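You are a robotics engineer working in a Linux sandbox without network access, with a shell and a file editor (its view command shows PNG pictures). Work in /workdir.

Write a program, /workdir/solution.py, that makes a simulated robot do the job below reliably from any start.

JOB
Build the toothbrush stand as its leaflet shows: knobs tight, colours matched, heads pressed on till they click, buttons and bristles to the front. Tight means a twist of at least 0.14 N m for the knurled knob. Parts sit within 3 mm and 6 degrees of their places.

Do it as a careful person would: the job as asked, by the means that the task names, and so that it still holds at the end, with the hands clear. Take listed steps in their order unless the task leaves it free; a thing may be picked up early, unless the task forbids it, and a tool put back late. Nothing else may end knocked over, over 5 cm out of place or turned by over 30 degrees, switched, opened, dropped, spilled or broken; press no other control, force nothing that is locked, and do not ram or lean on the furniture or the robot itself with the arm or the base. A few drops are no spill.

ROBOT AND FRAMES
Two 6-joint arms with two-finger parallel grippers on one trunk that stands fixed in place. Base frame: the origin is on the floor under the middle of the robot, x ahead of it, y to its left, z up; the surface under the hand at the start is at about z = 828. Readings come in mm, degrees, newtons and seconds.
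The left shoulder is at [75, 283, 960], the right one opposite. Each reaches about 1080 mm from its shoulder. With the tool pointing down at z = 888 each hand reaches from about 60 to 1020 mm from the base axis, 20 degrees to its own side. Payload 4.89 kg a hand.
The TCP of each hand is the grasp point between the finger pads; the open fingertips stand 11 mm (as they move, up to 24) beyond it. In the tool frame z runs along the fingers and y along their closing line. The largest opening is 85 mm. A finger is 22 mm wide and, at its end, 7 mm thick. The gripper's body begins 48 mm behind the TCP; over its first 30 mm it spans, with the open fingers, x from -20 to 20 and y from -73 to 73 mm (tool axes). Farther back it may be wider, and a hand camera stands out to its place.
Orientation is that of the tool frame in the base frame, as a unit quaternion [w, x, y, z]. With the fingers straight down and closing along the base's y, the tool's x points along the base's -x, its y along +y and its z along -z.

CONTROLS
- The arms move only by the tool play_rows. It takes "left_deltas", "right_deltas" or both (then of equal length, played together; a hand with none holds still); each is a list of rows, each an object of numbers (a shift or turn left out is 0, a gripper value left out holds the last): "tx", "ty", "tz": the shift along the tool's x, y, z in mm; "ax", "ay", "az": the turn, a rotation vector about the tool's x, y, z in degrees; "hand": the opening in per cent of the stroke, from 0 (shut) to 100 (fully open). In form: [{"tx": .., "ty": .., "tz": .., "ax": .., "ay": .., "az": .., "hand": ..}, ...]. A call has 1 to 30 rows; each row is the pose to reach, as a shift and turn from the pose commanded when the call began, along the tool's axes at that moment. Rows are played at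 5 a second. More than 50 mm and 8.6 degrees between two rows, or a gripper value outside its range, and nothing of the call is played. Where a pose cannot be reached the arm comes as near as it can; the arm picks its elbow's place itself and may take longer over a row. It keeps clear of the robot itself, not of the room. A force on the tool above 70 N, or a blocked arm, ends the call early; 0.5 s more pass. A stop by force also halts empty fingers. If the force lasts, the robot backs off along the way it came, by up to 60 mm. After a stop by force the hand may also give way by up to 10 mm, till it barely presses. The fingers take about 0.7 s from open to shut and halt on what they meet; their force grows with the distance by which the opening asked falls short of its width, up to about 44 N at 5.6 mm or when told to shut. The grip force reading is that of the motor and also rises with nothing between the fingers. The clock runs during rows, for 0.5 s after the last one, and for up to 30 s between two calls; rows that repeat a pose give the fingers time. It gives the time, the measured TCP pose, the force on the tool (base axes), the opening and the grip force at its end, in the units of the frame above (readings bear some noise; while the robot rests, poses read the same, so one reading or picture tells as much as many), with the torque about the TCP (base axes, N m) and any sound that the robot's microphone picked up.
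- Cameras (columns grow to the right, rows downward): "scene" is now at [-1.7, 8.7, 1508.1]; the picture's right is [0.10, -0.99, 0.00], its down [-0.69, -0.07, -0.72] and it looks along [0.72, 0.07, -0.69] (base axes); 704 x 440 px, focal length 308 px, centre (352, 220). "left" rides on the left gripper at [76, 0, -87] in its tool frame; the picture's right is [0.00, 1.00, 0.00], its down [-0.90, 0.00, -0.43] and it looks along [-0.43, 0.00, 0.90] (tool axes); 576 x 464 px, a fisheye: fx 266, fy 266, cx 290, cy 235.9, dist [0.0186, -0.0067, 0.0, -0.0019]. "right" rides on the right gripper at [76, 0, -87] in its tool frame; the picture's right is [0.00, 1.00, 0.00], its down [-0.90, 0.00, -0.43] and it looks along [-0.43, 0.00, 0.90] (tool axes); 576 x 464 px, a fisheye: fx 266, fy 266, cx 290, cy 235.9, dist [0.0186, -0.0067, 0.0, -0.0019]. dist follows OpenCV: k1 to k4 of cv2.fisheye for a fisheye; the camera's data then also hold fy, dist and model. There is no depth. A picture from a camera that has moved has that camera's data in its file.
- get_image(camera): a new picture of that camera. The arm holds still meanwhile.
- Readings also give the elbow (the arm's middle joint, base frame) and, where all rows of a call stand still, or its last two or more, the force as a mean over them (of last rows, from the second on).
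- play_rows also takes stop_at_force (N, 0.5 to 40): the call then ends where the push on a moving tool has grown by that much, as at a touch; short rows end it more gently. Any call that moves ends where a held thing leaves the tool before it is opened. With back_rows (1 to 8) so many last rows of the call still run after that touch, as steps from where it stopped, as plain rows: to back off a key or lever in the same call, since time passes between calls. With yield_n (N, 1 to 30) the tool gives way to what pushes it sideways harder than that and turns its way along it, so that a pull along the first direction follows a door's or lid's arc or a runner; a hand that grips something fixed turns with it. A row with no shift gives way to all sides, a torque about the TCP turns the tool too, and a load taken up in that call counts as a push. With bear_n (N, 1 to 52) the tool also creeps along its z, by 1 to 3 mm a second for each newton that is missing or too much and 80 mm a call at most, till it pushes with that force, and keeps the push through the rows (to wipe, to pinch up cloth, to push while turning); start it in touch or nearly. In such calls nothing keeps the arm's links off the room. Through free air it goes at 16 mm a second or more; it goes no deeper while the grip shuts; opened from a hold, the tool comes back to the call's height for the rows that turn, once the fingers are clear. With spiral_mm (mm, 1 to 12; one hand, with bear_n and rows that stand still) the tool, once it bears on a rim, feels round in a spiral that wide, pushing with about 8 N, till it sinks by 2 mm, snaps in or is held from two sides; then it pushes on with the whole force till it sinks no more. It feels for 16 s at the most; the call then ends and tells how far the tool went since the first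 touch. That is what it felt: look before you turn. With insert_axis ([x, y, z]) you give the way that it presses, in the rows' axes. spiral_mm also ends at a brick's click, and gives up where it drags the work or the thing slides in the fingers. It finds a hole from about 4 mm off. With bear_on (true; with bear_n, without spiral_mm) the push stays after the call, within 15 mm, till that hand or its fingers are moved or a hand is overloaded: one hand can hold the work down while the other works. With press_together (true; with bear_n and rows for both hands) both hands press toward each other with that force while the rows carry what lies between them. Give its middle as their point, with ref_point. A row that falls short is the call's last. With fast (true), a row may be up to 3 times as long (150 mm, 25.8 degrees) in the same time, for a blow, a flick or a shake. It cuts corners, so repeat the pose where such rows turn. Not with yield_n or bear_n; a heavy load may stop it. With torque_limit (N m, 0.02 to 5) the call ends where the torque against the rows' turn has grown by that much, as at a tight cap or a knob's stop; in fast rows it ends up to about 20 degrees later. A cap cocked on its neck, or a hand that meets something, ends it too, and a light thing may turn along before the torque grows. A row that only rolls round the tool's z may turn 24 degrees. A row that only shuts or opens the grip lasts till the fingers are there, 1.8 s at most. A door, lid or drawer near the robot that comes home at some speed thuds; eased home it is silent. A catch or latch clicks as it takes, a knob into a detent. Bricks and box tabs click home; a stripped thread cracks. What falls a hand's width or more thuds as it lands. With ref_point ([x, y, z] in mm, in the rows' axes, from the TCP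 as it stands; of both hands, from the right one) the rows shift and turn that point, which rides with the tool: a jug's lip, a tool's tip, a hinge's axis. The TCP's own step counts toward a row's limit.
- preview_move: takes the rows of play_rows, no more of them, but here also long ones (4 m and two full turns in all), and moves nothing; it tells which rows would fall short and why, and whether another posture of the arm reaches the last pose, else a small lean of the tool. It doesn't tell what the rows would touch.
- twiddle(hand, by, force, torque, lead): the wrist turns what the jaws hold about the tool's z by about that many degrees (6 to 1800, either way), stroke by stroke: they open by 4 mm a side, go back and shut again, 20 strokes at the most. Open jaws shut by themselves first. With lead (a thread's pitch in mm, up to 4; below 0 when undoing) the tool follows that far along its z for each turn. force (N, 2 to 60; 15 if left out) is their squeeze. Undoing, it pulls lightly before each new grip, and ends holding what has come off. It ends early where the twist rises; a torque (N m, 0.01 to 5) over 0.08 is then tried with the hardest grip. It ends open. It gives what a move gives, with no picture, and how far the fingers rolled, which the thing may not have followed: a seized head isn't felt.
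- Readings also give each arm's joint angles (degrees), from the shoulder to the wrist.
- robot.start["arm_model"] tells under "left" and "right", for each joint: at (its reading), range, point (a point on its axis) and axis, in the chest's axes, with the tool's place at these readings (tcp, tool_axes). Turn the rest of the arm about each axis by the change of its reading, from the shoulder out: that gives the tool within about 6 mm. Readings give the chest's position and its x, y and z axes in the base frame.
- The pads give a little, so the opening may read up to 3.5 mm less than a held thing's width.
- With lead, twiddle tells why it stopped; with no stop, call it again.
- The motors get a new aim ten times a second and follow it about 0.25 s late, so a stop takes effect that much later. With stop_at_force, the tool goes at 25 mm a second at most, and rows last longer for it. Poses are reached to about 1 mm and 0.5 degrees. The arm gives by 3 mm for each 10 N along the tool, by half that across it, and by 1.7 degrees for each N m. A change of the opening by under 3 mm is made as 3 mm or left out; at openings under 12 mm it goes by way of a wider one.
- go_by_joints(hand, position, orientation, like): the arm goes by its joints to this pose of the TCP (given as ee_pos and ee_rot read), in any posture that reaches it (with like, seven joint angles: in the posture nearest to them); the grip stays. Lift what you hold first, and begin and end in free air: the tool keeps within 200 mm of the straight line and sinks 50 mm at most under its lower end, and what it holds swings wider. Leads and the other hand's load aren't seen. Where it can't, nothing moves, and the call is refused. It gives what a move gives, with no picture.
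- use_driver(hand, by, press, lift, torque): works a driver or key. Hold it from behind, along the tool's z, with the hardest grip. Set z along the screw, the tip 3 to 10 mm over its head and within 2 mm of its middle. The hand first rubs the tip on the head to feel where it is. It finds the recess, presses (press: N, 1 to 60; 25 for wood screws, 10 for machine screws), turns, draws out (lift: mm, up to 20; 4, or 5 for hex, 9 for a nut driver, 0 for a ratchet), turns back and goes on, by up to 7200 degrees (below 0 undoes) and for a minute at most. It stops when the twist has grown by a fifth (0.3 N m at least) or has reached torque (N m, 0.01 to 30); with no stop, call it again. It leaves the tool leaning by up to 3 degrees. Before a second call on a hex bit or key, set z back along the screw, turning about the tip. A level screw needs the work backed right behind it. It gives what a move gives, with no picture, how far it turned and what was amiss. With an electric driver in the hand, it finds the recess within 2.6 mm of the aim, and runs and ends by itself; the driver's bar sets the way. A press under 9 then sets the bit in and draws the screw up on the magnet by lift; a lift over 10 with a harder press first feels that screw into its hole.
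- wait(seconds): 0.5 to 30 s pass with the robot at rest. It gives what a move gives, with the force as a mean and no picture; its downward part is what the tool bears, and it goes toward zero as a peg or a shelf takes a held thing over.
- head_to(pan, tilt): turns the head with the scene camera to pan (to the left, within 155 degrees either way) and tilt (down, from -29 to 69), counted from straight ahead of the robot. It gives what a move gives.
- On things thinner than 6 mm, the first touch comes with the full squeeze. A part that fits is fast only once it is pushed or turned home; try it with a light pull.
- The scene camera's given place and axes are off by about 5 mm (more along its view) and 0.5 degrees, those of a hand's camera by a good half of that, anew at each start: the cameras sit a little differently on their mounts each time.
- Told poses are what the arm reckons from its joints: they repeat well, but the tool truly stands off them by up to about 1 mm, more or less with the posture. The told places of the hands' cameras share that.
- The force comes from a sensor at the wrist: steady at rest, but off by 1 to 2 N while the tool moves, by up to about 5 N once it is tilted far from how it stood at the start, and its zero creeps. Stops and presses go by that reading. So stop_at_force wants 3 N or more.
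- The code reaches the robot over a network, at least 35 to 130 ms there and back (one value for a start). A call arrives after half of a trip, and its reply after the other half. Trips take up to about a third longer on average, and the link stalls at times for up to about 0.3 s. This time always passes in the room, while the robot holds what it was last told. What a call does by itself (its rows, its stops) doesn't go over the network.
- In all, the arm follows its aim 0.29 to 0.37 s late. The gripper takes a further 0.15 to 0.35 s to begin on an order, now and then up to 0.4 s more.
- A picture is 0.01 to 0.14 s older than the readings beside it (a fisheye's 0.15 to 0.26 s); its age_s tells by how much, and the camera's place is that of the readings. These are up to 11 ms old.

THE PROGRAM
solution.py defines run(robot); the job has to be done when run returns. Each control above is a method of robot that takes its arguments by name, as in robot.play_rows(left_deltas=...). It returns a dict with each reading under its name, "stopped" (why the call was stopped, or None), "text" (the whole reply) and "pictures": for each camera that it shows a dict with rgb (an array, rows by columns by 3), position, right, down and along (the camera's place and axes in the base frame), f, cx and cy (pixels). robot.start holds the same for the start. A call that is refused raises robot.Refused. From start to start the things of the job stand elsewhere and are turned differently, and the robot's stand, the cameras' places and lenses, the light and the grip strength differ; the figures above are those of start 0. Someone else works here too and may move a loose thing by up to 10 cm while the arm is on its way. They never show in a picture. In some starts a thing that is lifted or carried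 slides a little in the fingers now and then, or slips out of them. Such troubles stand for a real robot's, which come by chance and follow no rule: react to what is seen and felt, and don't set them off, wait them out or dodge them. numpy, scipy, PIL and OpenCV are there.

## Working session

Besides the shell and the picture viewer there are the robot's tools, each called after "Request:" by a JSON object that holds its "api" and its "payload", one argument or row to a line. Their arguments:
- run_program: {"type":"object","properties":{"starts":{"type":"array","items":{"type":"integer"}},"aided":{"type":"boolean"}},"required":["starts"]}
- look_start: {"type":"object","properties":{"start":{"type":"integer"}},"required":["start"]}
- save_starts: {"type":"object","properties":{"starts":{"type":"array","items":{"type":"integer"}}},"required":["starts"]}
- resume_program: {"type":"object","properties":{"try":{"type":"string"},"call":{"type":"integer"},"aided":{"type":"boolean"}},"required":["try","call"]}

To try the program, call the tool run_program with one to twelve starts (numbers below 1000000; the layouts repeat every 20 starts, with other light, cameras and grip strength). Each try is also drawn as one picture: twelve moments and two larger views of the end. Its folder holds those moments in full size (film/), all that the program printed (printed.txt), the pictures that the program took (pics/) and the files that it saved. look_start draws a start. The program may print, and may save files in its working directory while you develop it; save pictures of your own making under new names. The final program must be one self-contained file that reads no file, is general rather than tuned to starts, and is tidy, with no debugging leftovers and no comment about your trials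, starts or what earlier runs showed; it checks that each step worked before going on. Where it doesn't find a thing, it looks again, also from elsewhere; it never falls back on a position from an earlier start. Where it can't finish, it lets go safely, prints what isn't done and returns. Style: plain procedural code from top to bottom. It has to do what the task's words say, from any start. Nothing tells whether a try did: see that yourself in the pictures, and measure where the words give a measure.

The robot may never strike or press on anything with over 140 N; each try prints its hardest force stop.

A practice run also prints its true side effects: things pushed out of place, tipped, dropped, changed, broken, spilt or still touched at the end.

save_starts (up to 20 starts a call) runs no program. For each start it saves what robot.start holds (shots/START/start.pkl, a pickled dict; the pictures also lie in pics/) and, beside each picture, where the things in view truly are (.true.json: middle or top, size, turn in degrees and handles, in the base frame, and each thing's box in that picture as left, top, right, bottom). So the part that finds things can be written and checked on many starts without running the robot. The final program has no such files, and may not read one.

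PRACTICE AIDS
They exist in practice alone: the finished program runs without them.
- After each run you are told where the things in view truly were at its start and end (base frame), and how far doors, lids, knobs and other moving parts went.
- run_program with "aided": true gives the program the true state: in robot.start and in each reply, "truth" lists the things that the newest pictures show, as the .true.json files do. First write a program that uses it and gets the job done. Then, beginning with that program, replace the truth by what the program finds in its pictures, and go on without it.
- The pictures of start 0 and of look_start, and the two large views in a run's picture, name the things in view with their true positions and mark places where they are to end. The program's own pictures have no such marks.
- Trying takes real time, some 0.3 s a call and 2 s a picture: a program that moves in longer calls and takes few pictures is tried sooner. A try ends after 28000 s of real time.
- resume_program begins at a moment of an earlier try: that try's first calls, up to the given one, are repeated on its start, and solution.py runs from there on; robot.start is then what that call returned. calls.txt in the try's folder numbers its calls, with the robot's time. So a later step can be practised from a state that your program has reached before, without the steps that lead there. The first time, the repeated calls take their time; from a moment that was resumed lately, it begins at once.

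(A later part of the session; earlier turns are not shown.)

View /workdir/v/a.png

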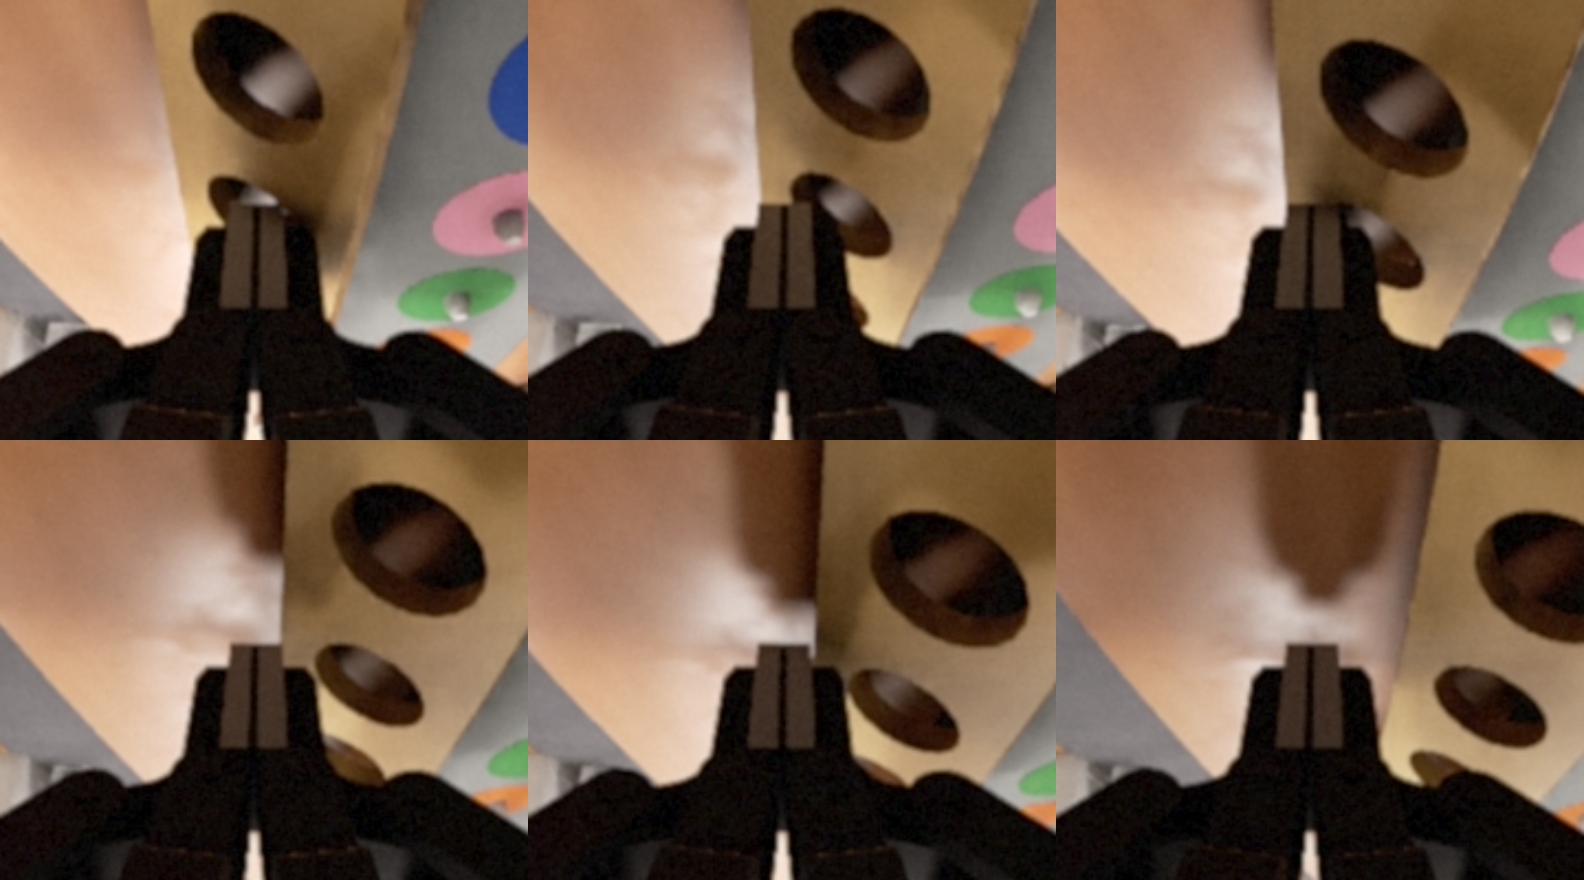

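```bash
cd /workdir && ls && wc -l src/*.py && cat build.sh && cat src/z_res.py
```

```text
__pycache__
build.sh
core.py
dev_cal.py
dev_col.py
dev_geo.py
dev_reach.py
dev_truth.py
dev_truth2.py
devlib.py
ed.py
explib.py
lint.py
mkdrop.py
mkdrop2.py
old
pics
rec.sh
runs
shots
solution.py
src
start0
t_base.py
t_br.py
t_cal.py
t_cl.py
t_d.py
t_data.py
t_det.py
t_ev.py
t_ex.py
t_fall.py
t_fall2.py
t_fc.py
t_find.py
t_fit.py
t_fit2.py
t_gl.py
t_gl2.py
t_gr.py
t_h.py
t_h2.py
t_h3.py
t_h4.py
t_h5.py
t_k.py
t_kn.py
t_lab.py
t_lab2.py
t_lab3.py
t_leaf.py
t_lp.py
t_ly.py
t_m.py
t_m2.py
t_m3.py
t_mock.py
t_n.py
t_plan.py
t_prof.py
t_rad.py
t_rand.py
t_reg.py
t_reg2.py
t_sh.py
t_sp.py
t_tray.py
t_way.py
t_wb.py
t_x.py
t_y.py
t_z.py
t_z2.py
t_z3.py
t_z4.py
v
   139 src/a_head.py
    94 src/b_arm.py
   172 src/c_move.py
   343 src/d_see.py
   140 src/e_world.py
   284 src/f_find.py
   158 src/g_survey.py
   211 src/h_plan.py
   511 src/i_handle.py
    59 src/j_main.py
    30 src/z_data.py
    40 src/z_drop.py
    27 src/z_jam.py
     1 src/z_none.py
   129 src/z_phys.py
     8 src/z_res.py
  2346 total
#!/bin/bash
# build.sh FILES... : joins the parts into solution.py
cd /workdir/src; cat [a-y]_*.py > ../core.py; cat ../core.py "$@" > ../solution.py; python3 -m py_compile ../solution.py
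def build():
    D=pickle.load(open('/workdir/runs/032_start154/data.pkl','rb')); k=D['views'][43]
    state.update(mount=D['mount'],trays=D['trays'],table=D['table'],base=k['base'],parts=k['parts'],working=k['hand'],edge=505,holders=[])
    p=state['parts'][k['part']]; state['DEVPART']=k['part']
    find_standing([dict(q,rgb=cv2.imdecode(q['png'],1).astype(np.float32)/255,free=np.ones((464,576),np.float32)) for q in D['views'][39:44]],p,middle_of(p),25)
    hook('shift',lambda r,h,by,**k:(look(h),say('  shift',r1(by),r,status(h),[(t['centre'],t['tilt']) for t in state['LT'] if 'plate' in t['name']])))
    draw_out(p)
def withdraw(): pass
```

```bash
cd /workdir && cat src/i_handle.py
```

```text
# ---------------------------------------------------------------- taking and placing

NUDGES = [np.zeros(3)] * 2 + [radius * heading(angle + first) for radius, first in ((1.6, 0), (3.0, 30))
                              for angle in (180, 0, 60, -120, -60, 120)]
GRIP_PLAY = {  # how far a part may well sit off in the fingers: ahead, aside, up, and turned about those
    "spacer": (0.7, 0.7, 3, 0, 0, 0), "knob": (0.7, 0.7, 3, 0, 0, 0), "plate": (4, 3, 2, 0.5, 4, 2),
    "handle": (1.5, 1.5, 3, 0.5, 1.5, 0), "head": (1, 1.5, 2, 0.5, 0.5, 0), "beaker": (3, 1.5, 2, 0.5, 2, 0),
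}
SEAT_PLAY = {  # the same on the stand
    "spacer": (0.7, 0.7, 1.2, 0, 0, 0), "knob": (0.5, 0.5, 4, 0, 0, 0), "plate": (4, 4, 4, 2, 2, 2),
    "handle": (0.4, 0.4, 4, 1, 1, 0), "head": (1.5, 1.5, 3, 0.3, 0.3, 0), "beaker": (3, 3, 3, 6, 6, 0),
}
SLIDES = {"spacer": 35, "handle": 60, "beaker": 25}  # how far these may slide down and still be held
SLIDE_PLAY = (0.1, 0.5, 3, 0.2, 0.3, 0)
SEATED_WITHIN = {"spacer": 40.0, "plate": 5.0, "handle": 5.0, "knob": 2.8, "head": 3.0, "beaker": 2.5}


def holds(part):
    """Whether the fingers, told to shut, still have the part between them; a handle or head may hang by its thin end."""
    return opening_of(part["held"]) > (2.5 if part["kind"] in HOLDERS else GRASP[part["kind"]][2] - 4.5)


def in_hand(part):
    """Notes and returns where the held part's foot now is."""
    place, axes = measured(part["held"])
    part["at"], part["axes"] = place + axes @ part["grip"][0], axes @ part["grip"][1]
    return part["at"]


def look_again(hand, part):
    """Looks at a part from just above, and at the beaker if it is near; returns how far they have moved."""
    views, before = [look(hand)], part["at"]
    if not find_upright(views, part, before, 25, (before[2] - floor_under(before),)):
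        raise Trouble("the %s is not where it was" % name_of(part))
    moved = np.linalg.norm(part["at"] - before)
    if moved > 6 and part["kind"] == "head":
        part["fallen"] = True
        raise Trouble("the %s has been moved, and may have been turned" % name_of(part))
    for beaker in parts_of("beaker", placed=False, lost=False):
        before = beaker["at"]
        if beaker is not part and np.linalg.norm(before - part["at"]) < 220 and find_upright(views, beaker, before, 105):
            moved = max(moved, np.linalg.norm(beaker["at"] - before))
    return moved


def take(hand, part, pose, fresh):
    """Grips the part, after one more look unless it was just seen. Returns False if things have moved."""
    use(hand)
    height, before = clear_height(part, pose), part["at"]
    above = raised(pose, height)
    if not fresh and part["kind"] == "head" and pose[4] > 5:  # from straight above it would hide itself
        above = within_reach(hand, make_pose(above, pose[3]), 3)
    travel(hand, above, wide(part))
    if not fresh and look_again(hand, part) > 6:
        return False
    pose = pose + np.r_[part["at"] - before, 0, 0]
    part.setdefault("tried", []).append(pose)
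    if abs(above[4] - pose[4]) > 1:
        glide(hand, [raised(pose, height)])
    glide(hand, [raised(pose, height - 14), pose], step=14, stop_at_force=10)
    if not -3.6 < set_opening(hand, 0) - GRASP[part["kind"]][2] < 4:
        part.setdefault("missed", []).append(middle_of(part))
        raise Trouble("the fingers missed the %s" % name_of(part))
    offset, axes = grip_at(part, *measured(hand))
    squared = Rotation.align_vectors([axes[:, 2] * (1, 0, 1)], [axes[:, 2]])[0].as_matrix()
    part.update(held=hand, grip=(offset * (1, 0, 1), squared @ axes))  # the pads centre and square it
    return True


def lift(hand, height):
    glide(hand, [within_reach(hand, raised(pose_of(hand), height), 0)], step=15 if len(carried(hand)) else 25)


def sideways_lean(hand):
    return np.degrees(np.arcsin(measured(hand)[1][2, 1]))


def rock(hand, part, by, rise):
    """Leans the hand sideways about the foot of the part in its fingers, and raises it."""
    move = np.array([UP * rise, heading(pose_of(hand)[3]) * by]) @ measured(hand)[1]
    count, pivot = int(abs(by) / 8) + 1, part["grip"][0] + 9 * part["grip"][1][:, 2]
    if play(hand, [make_row(*move * k / count) for k in range(1, count + 1)], ref_point=pivot.tolist())["stopped"]:
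        raise Trouble("the %s hand was stopped while rocking the %s" % (hand, name_of(part)))


def rock_out(hand, part):
    """Pulls at a wedged part and rocks it from side to side, with a new grip for each stroke, till it is free."""
    for way in (1, -1) * 10:
        rise = 7.0
        rock(hand, part, 0, rise)
        for _ in range(14):
            loose, far_enough = np.linalg.norm(force_on(hand)) < 7, way * sideways_lean(hand) > 24
            if loose and rise > 24:
                return
            if far_enough and not loose:
                break
            more = np.clip(0.4 * (force_on(hand)[2] + 20), -3, 8)
            rock(hand, part, 0 if far_enough else 7 * way, more)
            rise += more
        rock(hand, part, -9 * way, -8)
        set_opening(hand, 30)
        rock(hand, part, 0, 8 - rise)
        set_opening(hand, 0)
    raise Trouble("the %s is stuck" % name_of(part))


def work_loose(part):
    """Gets a gripped part off the tray's rim, while the other hand holds the tray down."""
    hand, helper, foot = part["held"], other(part["held"]), part["at"]
    part["fallen"] = True
    state["busy"] = [post(foot, 35, 80), post(foot + UP * 80, 100, 400)]
    try:
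        pose = pressing_pose(helper, foot)
        travel(helper, raised(pose, 40), 0)
        glide(helper, [raised(pose, 8), raised(pose, -10)])
        for _ in range(5):
            shift(helper, -UP * np.clip(0.3 * (48 - force_on(helper)[2]), -8, 8))
        rock_out(hand, part)
    except Trouble:
        part["held"] = False
        set_opening(hand, 45)
        raise
    finally:
        rock(hand, part, -sideways_lean(hand), 25)
        lift(helper, 70)
        park(helper)
        state["busy"] = []


def draw_out(plate):
    """Hooks shut fingers into a hole of the plate and draws it sideways, away from what it lies on or against."""
    way = freer_side(plate)
    hand, pose = hooking_pose(plate, way)
    use(hand)
    travel(hand, raised(pose, 40), 0)
    glide(hand, [raised(pose, 10)])
    for depth in (18, 9, 9):
        shift(hand, -UP * depth, stop_at_force=3)
        shift(hand, 14 * way, stop_at_force=15)
    lift(hand, 40)
    plate["fallen"] = True


def measure_grip(view, part):
    """Measures how the part sits in the fingers, if the view shows it; a long part may have slid down in them."""
    hand, kind = part["held"], part["kind"]
    at, axes, frame = in_hand(part), part["axes"], yaw_axes(pose_of(hand)[3])
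    if kind in SLIDES:
        slid = [fit_outline([view], outline_of(part), at - slide * axes[:, 2], axes, SLIDE_PLAY, (4, 2), frame)
                for slide in range(0, SLIDES[kind], 5)]
        best = max(slid, key=lambda fit: fit[3])
        if best[3] > slid[0][3] + 4:
            at = at + axes[:, 2] * (best[0][2] - at[2])
    at, axes, share, _ = fit_outline([view], outline_of(part), at, axes, GRIP_PLAY[kind], (5, 2.5, 1.5), frame)
    if share > 0.25:
        part.update(at=at, axes=axes)
        part["grip"] = grip_at(part, *measured(hand))


def poise(part, foot, yaw, yaws):
    """Brings the held part upright, its foot to the point, turned to whichever yaw allowed is nearest."""
    hand, plate = part["held"], part["kind"] == "plate"
    if yaws is not None:
        yaw = min(tool_yaws(part["grip"], yaws), key=lambda option: abs(option - yaw), default=yaw)
    glide(hand, [pose_for(part["grip"], foot, yaw)], step=20)
    for _ in range(3):
        miss, twist = foot - in_hand(part), plate * (yaw - pose_of(hand)[3])
        if np.hypot(miss[0], miss[1]) + 1.85 * abs(twist) < (0.85 if plate else 0.65):
            break
        if plate:
            glide(hand, [pose_of(hand) + np.r_[miss, twist, 0]])
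        else:
            shift(hand, miss)


def feel_down(part, level, force):
    """Lowers the held part till it touches; returns how far above the level its foot then is."""
    shift(part["held"], UP * (level - in_hand(part)[2]), stop_at_force=force)
    if not holds(part):
        raise Trouble("the %s slipped out" % name_of(part))
    return in_hand(part)[2] - level


def hover(part, yaw):
    """Carries the held part to just above its place, finding the stand anew if need be; returns a view from there."""
    hand, kind = part["held"], part["kind"]
    for again in (False, True):
        if again:
            locate_stand(hand)
        foot, entry, _, _ = seat_target(part)
        pose = pose_for(part["grip"], foot + UP * (entry + 12), yaw)
        if kind == "plate":  # held beside the discs, so as not to hide them
            pose[:3] -= 70 * heading(yaw + 90) * np.sign(heading(yaw + 90)[0])
        travel(hand, pose)
        view = look(hand)
        if follow_stand([view]) or kind == "beaker":  # the beaker hides most of the stand
            break
    return view


def aim(view, part):
    """Measures the held part in the view; returns where its foot is to go."""
    measure_grip(view, part)
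    foot = seat_target(part)[0]
    if part["kind"] == "head":
        handle = parts_of("handle", colour=part["colour"])[0]
        at, axes, share, _ = fit_outline([view], outline_of(handle), seat_target(handle)[0], np.eye(3),
                                         (1.5, 1.5, 0, 0.7, 0.7, 0), (5, 2.5, 1.5))
        if share > 0.3:
            foot = at + axes[:, 2] * SEAT["head"][0]
    return foot


def insert(part, yaw):
    """Carries the held part to the stand and lowers it into its place, feeling for the way in."""
    hand, kind = part["held"], part["kind"]
    foot = aim(hover(part, yaw), part)
    _, entry, yaws, _ = seat_target(part)
    if kind == "plate":
        glide(hand, [pose_for(part["grip"], foot + UP * (entry + 12), yaw)])
    for attempt, nudge in enumerate(NUDGES):
        if attempt == 1 and kind != "plate":
            view = look(hand)
            follow_stand([view])
            foot = aim(view, part)
        poise(part, foot + UP * (entry + 3) + yaw_axes(yaw) @ nudge, yaw, yaws)
        if kind == "plate" and not plate_starts(part, foot[2] + entry):
            short = entry
        else:
            short = feel_down(part, foot[2] - 3, 4) - 3
        if 2 < short < entry - 10:  # well in, but rubbing: give way sideways and push harder
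            shift(hand, 0.3 * force_on(hand) * (1, 1, 0))
            short = feel_down(part, foot[2] - 3, 9) - 3
        if short < SEATED_WITHIN[kind]:
            return
        lift(hand, entry + 4 - short)
    raise Trouble("the %s does not go into its place" % name_of(part))


def plate_starts(part, level):
    """Lowers the plate a little way onto the rods; returns whether both have entered."""
    hand, lean = part["held"], part["grip"][1][:, 2]
    short = feel_down(part, level - 6, 3)
    measure_grip(look(hand), part)
    return short < 2.5 and np.degrees(np.linalg.norm(part["grip"][1][:, 2] - lean)) < 1.2


def let_go(part):
    """Opens the fingers and lifts them clear of the part."""
    hand = part["held"]
    in_hand(part)
    part["held"] = False
    set_opening(hand, wide(part))
    lift(hand, clear_height(part, pose_of(hand)))


def set_down(part, target, yaw):
    """Stands or lays the held part on the counter."""
    foot, _, _, lean = target
    travel(part["held"], pose_for(part["grip"], foot + UP * 22, yaw, lean))
    feel_down(part, foot[2] - 14, 4)
    let_go(part)
    part["at"][2] = foot[2]
    part["lost"] = bool(part.get("fallen"))
    if not lean:
        part["axes"] = yaw_axes(yaw_of(part))


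def inspect(views, part):
    """Notes whether the views show the part on its seat (placed); it is done if it is also fast there."""
    kind = part["kind"]
    seat, square = seat_target(part)[0] - UP * TRAVEL.get(kind, 0) * part.get("fast", 0), yaw_axes(state["base"]["yaw"])
    reaches = (12, 6, 3, 1.5) if kind == "beaker" else (6, 3, 1.5)
    at, axes, share, _ = fit_outline(views, outline_of(dict(part, axes=square)), seat, square, SEAT_PLAY[kind], reaches)
    there = np.linalg.norm((at - seat)[:2]) < 4 and abs(at[2] - seat[2]) < 5 + TRAVEL.get(kind, 0)
    least = 0.47 if kind in ("spacer", "knob") and not part.get("placed") else 0.3  # a bare rod looks a little like them
    part["placed"] = bool(share > least and there and axes[2, 2] > 0.998)
    part["done"] = part["placed"] and part.get("fast", kind in ("spacer", "plate", "beaker"))
    if part["placed"]:
        part.update(at=np.r_[at[:2], seat[2]], axes=axes)


def press_head(part):
    """Presses the head, which rests on its shaft, down till it clicks."""
    if not part.get("held"):
        hand, pose, _, _ = plan_for(part, seat_target(part))
        take(hand, part, pose, True)
    hand, state["clicked"] = part["held"], False
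    for push in (TRAVEL["head"] + 8, 7, 6, 5, 5, 4, 4):
        shift(hand, -UP * push, step=6)
        if state["clicked"] or force_on(hand)[2] > 50:
            break
    shift(hand, UP * 0.5 * max(force_on(hand)[2], 0), step=8)
    part["fast"] = state["clicked"]


def side_view(part, turn):
    """A view of a seated handle from as near as a hand can get to the side that lies so far round from the front."""
    point, way = on_base(part["along"], 85), state["base"]["yaw"] - 90 + turn
    blocks, balls = obstacles(), gripper_shape(STROKE)
    sides = sorted(itertools.product(range(-60, 61, 15), SIDE),
                   key=lambda side: abs(side[0]) + 35 * (side[1] != state["working"]))
    for (aside, hand), (rise, tilt) in itertools.product(sides, ((45, -25), (58, -15), (45, 0), (60, 15))):
        ahead = arm_azimuth(hand, point)
        camera = point + 200 * (np.cos(np.radians(rise)) * heading(way + aside) + np.sin(np.radians(rise)) * UP)
        pose = make_pose(camera, ahead + wrap(way + aside + 180 - ahead), tilt)
        pose[:3] -= tool_axes(pose) @ CAMERA
        if min(np.subtract(clearance(hand, pose, balls, blocks), (8, 14))) > 0:
            use(hand)
            travel(hand, pose, STROKE)
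            break
    return look(state["working"])


def turn_handle(part):
    """Lifts a seated handle a little, turns it to the front, or else halfway, and sets it down again."""
    foot, entry, (front,), _ = seat_target(part)
    for goal in (front, front + wrap(yaw_of(part) - front) / 2):
        plan = choose_grip(part, [(foot, entry, (goal,), 0)])
        if plan:
            hand, pose, _, yaw = plan
            take(hand, part, pose, True)
            lift(hand, 30)
            poise(part, foot + 30 * UP, yaw, (goal,))
            feel_down(part, foot[2] - 3, 4)
            let_go(part)
            return
    raise Trouble("there is no way to turn the %s" % name_of(part))


def face_front(part):
    """Checks that a handle is on its seat, and turns it till its button faces the front."""
    for _ in range(4):
        view = side_view(part, 0)
        inspect([view], part)
        if not part["placed"]:
            return
        yaw = label_yaw([view], part)
        for turn in (72, 144, -144, -72):
            if yaw is None:
                yaw = label_yaw([side_view(part, turn)], part)
        if yaw is None:
            raise Trouble("the button of the %s is not to be seen" % name_of(part))
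        if abs(wrap(yaw - state["base"]["yaw"])) < 3.3:
            part["done"] = part["fast"] = True
            return
        part["axes"] = yaw_axes(yaw)
        turn_handle(part)


def roll(hand, by, **options):
    count = int(np.ceil(abs(by) / 24))
    return play(hand, [make_row((0, 0, 0), (0, 0, by * k / count)) for k in range(1, count + 1)], **options)


def room_to_turn(knob):
    """The hand that can best turn the knob, the middle of the yaws open to it, and their span."""
    blocks, point = obstacles([knob]), on_base(knob["along"], SEAT["knob"][0] + 28)
    balls, sweeps = gripper_shape(32), {}
    for hand in state["mount"]:
        yaws = [yaw for yaw in range(-230, 231, 5)
                if min(np.subtract(clearance(hand, make_pose(point, yaw), balls, blocks), (3, 4))) > 0]
        sweeps[hand] = max(np.split(yaws, np.flatnonzero(np.diff(yaws) > 5) + 1), key=len)
    hand = max(sweeps, key=lambda hand: len(sweeps[hand]) + 20 * (hand == state["working"] and len(sweeps[hand]) > 30))
    if len(sweeps[hand]) < 16:
        raise Trouble("there is no room to turn the knob")
    return hand, (sweeps[hand][0] + sweeps[hand][-1]) / 2, min(312.0, np.ptp(sweeps[hand]) - 10)


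def tighten(knob):
    """Spins the knob down its rod with long, light strokes, then twists it tight."""
    hand, middle, sweep = room_to_turn(knob)
    if knob.get("held") == hand and abs(pose_of(hand)[4]) < 3 and abs(knob["grip"][0][0]) < 3:
        knob["held"] = False
        set_opening(hand, 32)
    else:
        if knob.get("held"):
            let_go(knob)
        use(hand)
        yaw = np.clip(0, middle - sweep / 2, middle + sweep / 2)
        travel(hand, within_reach(hand, make_pose(on_base(knob["along"], SEAT["knob"][0] + 63), yaw), 0), 32)
        follow_stand([look(hand)])
        pose = make_pose(on_base(knob["along"], SEAT["knob"][0] + 28), yaw)
        glide(hand, [raised(pose, 22), pose], step=12, stop_at_force=10)
    point, turned, stopped = on_base(knob["along"], SEAT["knob"][0] + 28), 0.0, None
    while turned + sweep < 5.3 * 360 and not stopped:
        roll(hand, pose_of(hand)[3] - middle - sweep / 2)
        glide(hand, [make_pose(point - UP * turned / 360, middle + sweep / 2)])
        if set_opening(hand, 20) < 20.4:
            knob["placed"] = False
            raise Trouble("the knob is not on its rod")
        stopped = roll(hand, sweep, torque_limit=0.1)["stopped"]
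        turned += middle + sweep / 2 - pose_of(hand)[3]
        set_opening(hand, 32)
    roll(hand, pose_of(hand)[3] - middle)
    glide(hand, [make_pose(point - UP * turned / 360, middle)])
    for _ in range(3):
        knob["done"] = "torque asked" in call("twiddle", hand=hand, by=900, lead=1.0, torque=0.2)["text"]
        if knob["done"]:
            break
    knob["at"] = on_base(knob["along"], SEAT["knob"][0] - TRAVEL["knob"])
    lift(hand, 45)
    if not knob["done"]:
        raise Trouble("the knob does not get tight")


def plan_for(part, seat):
    """How to take the part: straight to its seat if possible, else to a place from where that will be."""
    standing = upright(part) or part["kind"] == "plate"
    choices = [standing_targets(part)]
    if not standing:
        choices.append(lying_targets(part))
    elif rim_through(part) is None:
        choices.insert(0, [seat])
    for cramped, targets in itertools.product((False, True), choices):
        part["cramped"] = cramped
        plan = choose_grip(part, targets)
        if plan:
            return plan
    part.setdefault("missed", []).append(middle_of(part))
    raise Trouble("there is no way to take the %s" % name_of(part))


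def advance(part, fresh):
    """Takes the part a step on: to a better place for a new grip, or to its seat, where it is made fast."""
    kind, seat = part["kind"], seat_target(part)
    if not part.get("placed"):
        try:
            hand, pose, target, yaw = plan_for(part, seat)
        except Trouble:
            if kind == "plate":
                draw_out(part)
            raise
        if not take(hand, part, pose, fresh):
            return
        if rim_through(part) is not None:
            work_loose(part)
        lift(hand, 35)
        if target is not seat:
            set_down(part, target, yaw)
            return
        insert(part, yaw)
        in_hand(part)
        part["placed"] = True
    if kind == "knob":
        tighten(part)
        return
    if kind == "head":
        press_head(part)
    if part.get("held"):
        let_go(part)
    if kind == "handle":
        face_front(part)
    elif kind == "beaker":
        inspect([look(state["working"])] + locate_stand(state["working"]), part)
    else:
        inspect([look(state["working"])], part)
    if not part["done"]:
        raise Trouble("the %s is not seen to be home" % name_of(part))


def recover(part):
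    """Frees the hand after a mishap, and finds out where the stand is and whether the part is on it."""
    hand, kind = state["working"], part["kind"]
    call("wait", seconds=1.0)
    seat, entry, _, _ = seat_target(part)
    if part.get("held"):
        in_hand(part)
    near_seat = "at" in part and np.linalg.norm((part["at"] - seat)[:2]) < 60
    if part.get("held") and holds(part) and not part.get("placed"):
        lift(hand, max(25, near_seat * (seat[2] + entry + 12 - part["at"][2])))
        targets = standing_targets(part) + lying_targets(part)
        _, target, yaw = best_placing(hand, part, part["grip"], targets, obstacles(), pose_of(hand)[3])
        if target is not None:
            part["fallen"] = part.get("fallen") or bool(target[3])
            set_down(part, target, yaw)
            locate_stand(hand)
            return
        feel_down(part, state["table"], 4)
    if kind == "spacer" and near_seat and np.linalg.norm((part["at"] - seat)[:2]) < 4:
        part["placed"] = part.get("placed") or part["at"][2] < seat[2] + entry - 5
    part.update(fallen=bool(part.get("fallen") or part.get("held") or near_seat), held=False, lost=True)
    set_opening(hand, max(wide(part), opening_of(hand)))
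    lift(hand, 60)
    if near_seat:
        views = locate_stand(hand)
        if not (kind == "knob" and part.get("placed")):  # the fingers tell better whether a knob is still on
            inspect(views + look_around(hand, seat + UP * SIZE[kind][1] / 2, SEAT_LOOKS), part)
        part["lost"] = not part["placed"]


def install(part, along):
    """Brings a part to its place on the stand and makes it fast; tries again after a mishap."""
    part["along"], mishap, deadline = along, False, state["reply"]["time"] + 700
    for _ in range(12):
        if state["reply"]["time"] > deadline:
            break
        try:
            if mishap:
                recover(part)
            mishap, fresh = False, part["lost"]
            if part.get("done") or (part["lost"] and not search(part)):
                return
            advance(part, fresh)
        except Exception as trouble:
            print("Mishap:", trouble)
            mishap = True
    if mishap:
        recover(part)
```

```bash
cd /workdir && cat src/h_plan.py src/j_main.py
```

```text
# ---------------------------------------------------------------- choosing a grip
# A grip is the foot and the axes of a part in the tool frame. A target is the point where the
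# foot is to end, how far above it the way down begins, the yaws allowed (None: any) and the
# part's lean (0: it stands; 90 either way: it lies, and the yaws are the tool's).

def wide(part):
    """The opening with which the fingers pass the part."""
    usual = 14 if part["kind"] in ("handle", "head") else 18
    return GRASP[part["kind"]][2] + (9 if part.get("cramped") else usual)


def grasps(part):
    """The poses from which the part could be taken, each with how awkward it is."""
    kind, at, axes = part["kind"], part["at"], part["axes"]
    height, depth, width = GRASP[kind]
    radius, length = SIZE[kind]
    lying = abs(axes[2, 2]) < 0.7
    if kind == "plate":
        options = [((along, 0, height), abs(along) / 40, bearing(way * axes[:, 0]),
                    tilt - np.degrees(np.arcsin(way * axes[2, 0])))
                   for along in (0, -45, 45, -70, 70) for way in (-1, 1) for tilt in (0, -10, 10) if abs(axes[2, 1]) < 0.2]
    elif upright(part):
        row = yaw_of(part) if kind == "head" else rim_through(part)  # the fingers have to close along this
        yaws = yaw_of(part) + np.arange(0, 360, 15) if row is None else (row - 90, row + 90)
        tilts = (0, -10, 10, -20, 20, -30, 30, -38) + (38, 46) * part.get("cramped", False)
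        options = [((0, 0, height), 0, yaw, tilt) for tilt in tilts for yaw in yaws]
    elif lying:
        options = [((0, 0, height), number, bearing(way * axes[:, 2]), tilt) for way in (-1, 1)
                   for number, height in enumerate(FALLEN_GRASPS[kind]) for tilt in range(-35, 56, 10)]
    else:
        options = [((0, 0, length - height), 0, yaw, tilt) for yaw in range(0, 360, 30) for tilt in (-35, 55)]
    beyond = fingertip(width) - depth if kind == "plate" or upright(part) else 2.0
    floor = floor_under(middle_of(part))
    asides = (0, -5, 5) if part.get("cramped") else (0,)  # how far off the pads' middle the part may be
    for offset, cost, yaw, tilt in options:
        point = at + axes @ offset
        corner = beyond * np.cos(np.radians(tilt)) + 11 * abs(np.sin(np.radians(tilt)))
        point[2] = corner + max(floor + 2.5, point[2] - (3 + 0.45 * radius if lying else corner))
        for yaw, aside in itertools.product(wrap(yaw) + np.array([-360, 0, 360]), asides):
            if abs(yaw) < 200:
                pose = make_pose(point + aside * heading(yaw), yaw, tilt)
                pose[:3] -= (fingertip(width) - beyond) * tool_axes(pose)[:, 2]
                yield pose, cost + (not lying) * abs(tilt) / 15 + (yaw / 100) ** 2 + abs(aside) / 5


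def grip_at(part, place, axes):
    return axes.T @ (part["at"] - place), axes.T @ part["axes"]


def pose_for(grip, foot, yaw, lean=0.0):
    """The pose with that yaw in which the gripped part stands upright, or leans, with its foot at the point."""
    offset, axes = grip
    pose = make_pose(foot, yaw, wrap(np.degrees(np.arctan2(axes[0, 2], -axes[2, 2])) + lean))
    pose[:3] -= tool_axes(pose) @ offset
    return pose


def tool_yaws(grip, yaws):
    """The tool's yaws that give the gripped part one of the yaws allowed."""
    if yaws is None:
        return np.arange(-180.0, 181.0, 15.0)
    own = bearing(tool_axes(pose_for(grip, np.zeros(3), 0)) @ grip[1][:, 0])
    options = np.add.outer(wrap(np.array(yaws) - own), (-360, 0, 360)).ravel()
    return options[np.abs(options) < 200]


def rating(hand, pose, rise, balls, blocks):
    """What it costs in reach, room and tilt to come down on a pose; infinite if it can't be done."""
    spare = min(arm_shape(hand, pose)[0], arm_shape(hand, raised(pose, rise))[0])
    if abs(pose[4]) > 70 or spare < 2 or clearance(hand, pose, balls, blocks)[1] < 1.5:
        return np.inf
    gap = min(clearance(hand, raised(pose, height), balls, blocks)[1] for height in (12, 40))
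    return np.inf if gap < 3 else max(0, 25 - spare) / 15 + max(0, 14 - gap) / 3 + (pose[4] / 42) ** 2


def clear_height(part, pose):
    """How far above a grasp the fingertips are clear of the part's top."""
    radius, height = SIZE[part["kind"]]
    top = middle_of(part)[2] + max(height / 2 * abs(part["axes"][2, 2]), radius)
    return max(30.0, top + 42 - pose[2])


def best_placing(hand, part, grip, targets, blocks, start_yaw, limit=np.inf):
    """The cheapest way to bring a gripped part to one of the targets: cost, target, tool yaw."""
    best = (limit, None, None)
    for number, (foot, rise, yaws, lean) in enumerate(targets):
        balls = gripper_shape(wide(part))
        if lean:
            balls = np.r_[balls, load_shape(dict(part, grip=grip))]
        options = [(0.15 * number + (yaw / 100) ** 2 + abs(yaw - start_yaw) / 200, yaw)
                   for yaw in (yaws if lean else tool_yaws(grip, yaws))]
        for cost, yaw in sorted(options):
            if cost < best[0]:
                cost += rating(hand, pose_for(grip, foot, yaw, lean), rise + 12, balls, blocks)
                best = min(best, (cost, targets[number], yaw), key=lambda option: option[0])
    return best


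def times_tried(part, pose):
    """How often the part has been reached for in much this way."""
    return sum(np.linalg.norm(pose[:3] - tried[:3]) < 12 and abs(wrap(2 * (pose[3] - tried[3]))) < 50
               and abs(pose[4] - tried[4]) < 15 for tried in part.get("tried", ()))


def choose_grip(part, targets):
    """The best hand, grasp pose, target and yaw at the target; None if there is no way."""
    blocks = obstacles([part])
    options = [(cost + 0.8 * (hand != state["working"]) + 3 * times_tried(part, pose), hand, pose)
               for pose, cost in grasps(part) for hand in state["mount"]]
    best, plan, hopeless = np.inf, None, set()
    for cost, hand, pose in sorted(options, key=lambda option: option[0]):
        if cost >= best:
            break
        if (hand, pose[4]) in hopeless:
            continue
        cost += rating(hand, pose, clear_height(part, pose), gripper_shape(wide(part)), blocks)
        if cost < best:
            grip = grip_at(part, pose[:3], tool_axes(pose))
            more, target, yaw = best_placing(hand, part, grip, targets, blocks, pose[3], best - cost)
            if target is not None:
                best, plan = cost + more, (hand, pose, target, yaw)
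            elif plan is None and part["kind"] in ("spacer", "knob", "beaker") and upright(part):
                hopeless.add((hand, pose[4]))
    return plan


def pressing_pose(hand, point):
    """Where the hand's shut fingers can hold the tray down, as near the point as may be."""
    blocks = obstacles()
    spots = level_grid(point, 140, 140, 10.0).reshape(-1, 3)
    spots[:, 2] = floor_under(spots)
    spots = spots[(spots[:, 2] == state["table"] + TRAY_FLOOR) & (distances(spots + UP * 16, blocks).min(0) > 12)]
    for spot in sorted(spots, key=lambda spot: np.linalg.norm(spot - point)):
        outward = bearing(spot - state["shoulder"][hand])
        for tilt, turn in itertools.product((0, -20, -35, -43, -50), (0, -15, 15)):
            pose = make_pose(spot + UP * (4 - 11 * np.sin(np.radians(tilt))), outward + turn, tilt)
            pose[:3] -= fingertip(0) * tool_axes(pose)[:, 2]
            if rating(hand, pose, 40, gripper_shape(0), blocks) < np.inf:
                return pose
    raise Trouble("there is no way to hold the tray down")


def freer_side(plate):
    """The level way across the plate in which it slopes down or, if it lies flat, has more room."""
    axes, blocks, merits = plate["axes"], obstacles([plate]), []
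    for side in (-1, 1):
        way = unit(side * axes[:, 1] * (1, 1, 0))
        points = plate["at"] + np.outer(range(-100, 101, 25), axes[:, 0]) + 60 * way
        points[:, 2] = state["table"]
        room = min(room_at(points, blocks).min(), points[:, 0].min() - state["edge"])
        merits.append((room - 250 * side * axes[2, 1], way))
    return max(merits, key=lambda merit: merit[0])[1]


def hooking_pose(plate, way):
    """A hand, and its pose with a corner of the shut fingers in one of the plate's holes."""
    blocks, yaw = obstacles([plate]), yaw_of(plate)
    hands = state["working"], other(state["working"])
    for along, hand, turn, tilt in itertools.product(sorted(DISCS, key=abs), hands, (0, 180), (-25, 25)):
        pose = make_pose(plate["at"] + plate["axes"] @ (along, 0, SIZE["plate"][1]), wrap(yaw + turn), tilt)
        pose[:3] -= fingertip(0) * tool_axes(pose)[:, 2]
        if all(rating(hand, pose + np.r_[drawn * way, 0, 0], 40, gripper_shape(0), blocks) < np.inf for drawn in (0, 42)):
            return hand, pose
    raise Trouble("there is no way to draw the plate out")


def seat_target(part):
    """The part's place on the stand."""
    kind, yaw = part["kind"], state["base"]["yaw"]
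    height, entry = SEAT[kind]
    yaws = {"plate": (yaw, yaw + 180), "handle": (yaw,), "head": (yaw,)}.get(kind)
    return on_base(part["along"], height), entry, yaws, 0


def free_spots(part, reach):
    """Places on the counter or in the dark tray for a part that reaches so far to either side, each with its merit."""
    left, right = (state["trays"][hand]["at"] for hand in ("left", "right"))
    blocks = np.r_[obstacles([part]), [tray_block("right")]]
    spots = level_grid((left + right) / 2 - (40, 0, 0), 80, 400, 20.0).reshape(-1, 3)
    spots[:, 2] = floor_under(spots)
    spots = spots[spots[:, 2] < state["table"] + TRAY_FLOOR + 1]
    points = (spots[:, None] + np.linspace(-reach, reach, 7)).reshape(-1, 3)
    room, inside = (gaps.reshape(-1, 7).min(1) - SIZE[part["kind"]][0]
                    for gaps in (room_at(points, blocks), points[:, 0] - state["edge"]))
    merit = np.minimum(room, 45) + np.minimum(inside, 45) - 0.08 * np.abs(spots[:, 1])
    return [(merit[number], spots[number]) for number in np.flatnonzero((room > 12) & (inside > 15))]


def standing_targets(part):
    """Free places where the part can be stood, to be taken up again in another way."""
    spots = []
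    for _, spot in sorted(free_spots(part, np.zeros(3)), key=lambda option: -option[0]):
        if len(spots) < 8 and all(np.linalg.norm(spot - taken) > 35 for taken in spots):
            spots.append(spot)
    return [(spot, 15.0, None, 0) for spot in spots]


def lying_targets(part):
    """Free places where the part can be laid so that a hand can then take it from its top end and stand it up."""
    (radius, length), blocks, targets = SIZE[part["kind"]], obstacles([part]), []
    options = [(merit - 20 * heading(way)[0], spot, way) for way in range(90, 271, 30)
               for merit, spot in free_spots(part, heading(way) * (length / 2 - 0.5 * radius))]
    for _, spot, way in sorted(options, key=lambda option: -option[0])[:80]:
        laid = dict(part, at=spot + UP * radius - heading(way) * length / 2, axes=lying_axes(way), cramped=False)
        steep = [pose for pose, cost in grasps(laid) if tool_axes(pose)[:, 2] @ heading(way) < -0.5]
        if len(targets) < 24 and any(rating(hand, pose, 40, gripper_shape(wide(laid)), blocks) < np.inf
                                     for pose in steep[:10] for hand in SIDE):
            targets += [(laid["at"] + UP * 4, 15.0, (wrap(way + 90 - lean),), lean) for lean in (-90, 90)]
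    return targets


# ---------------------------------------------------------------- the job

def begin(robot):
    state.clear()
    start, hands = robot.start, ("left", "right")
    parts = [{"kind": kind} for kind in ("spacer", "spacer", "plate", "knob", "knob")]
    parts += [{"kind": kind, "colour": colour} for kind in ("handle", "head") for colour in COLOURS]
    state.update(robot=robot, reply=start, parts=parts + [{"kind": "beaker"}], shapes={}, trays={}, holders=[], busy=[],
                 table=828.0, working=None, mount={hand: np.zeros(6) for hand in hands},
                 shoulder={hand: np.add(start["chest position"], start["arm_model"][hand]["point"][0]) for hand in hands})


def awkwardness(part):
    """Orders like parts: the one that is easier to get at is taken first."""
    if part["lost"]:
        return np.inf
    blocks, balls = obstacles([part]), gripper_shape(wide(part))
    room = max((clearance("left", pose, balls, blocks)[1] for pose, _ in grasps(part) if abs(pose[4]) < 5), default=0)
    return 100 * (rim_through(part) is not None) - min(room, 8) - 0.001 * part["at"][0]


def build():
    """The leaflet's steps. What rests on a part that is missing is left out."""
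    survey()
    rods = sorted(RODS, key=lambda along: -on_base(along)[1])
    for kind, places in (("spacer", rods), ("plate", [0.0]), ("knob", rods)):
        for along, part in zip(places, sorted(parts_of(kind), key=awkwardness)):
            install(part, along)
            if not part.get("placed"):
                return
    discs = sorted(zip(DISCS, state["base"]["colours"]), key=lambda disc: -on_base(disc[0])[1])
    for along, colour in discs:
        install(parts_of("handle", colour=colour)[0], along)
    for along, colour in discs:
        if parts_of("handle", colour=colour, placed=True):
            install(parts_of("head", colour=colour)[0], along)
    install(parts_of("beaker")[0], RING)


def withdraw():
    """Puts down what is still held and takes the hand out of the way."""
    for part in state["parts"]:
        if part.get("held"):
            shift(part["held"], UP * (state["table"] - in_hand(part)[2]), stop_at_force=4)
            let_go(part)
    park(state["working"])


def run(robot):
    begin(robot)
    for stage in (build, withdraw):
        try:
            stage()
        except Exception as trouble:  # whatever went wrong, the hands are to be left empty and clear
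            print("Stopped:", trouble)
    missing = [name_of(part) for part in state["parts"] if not part.get("done")]
    print("Not done: " + ", ".join(missing) if missing else "The stand is built.")
```

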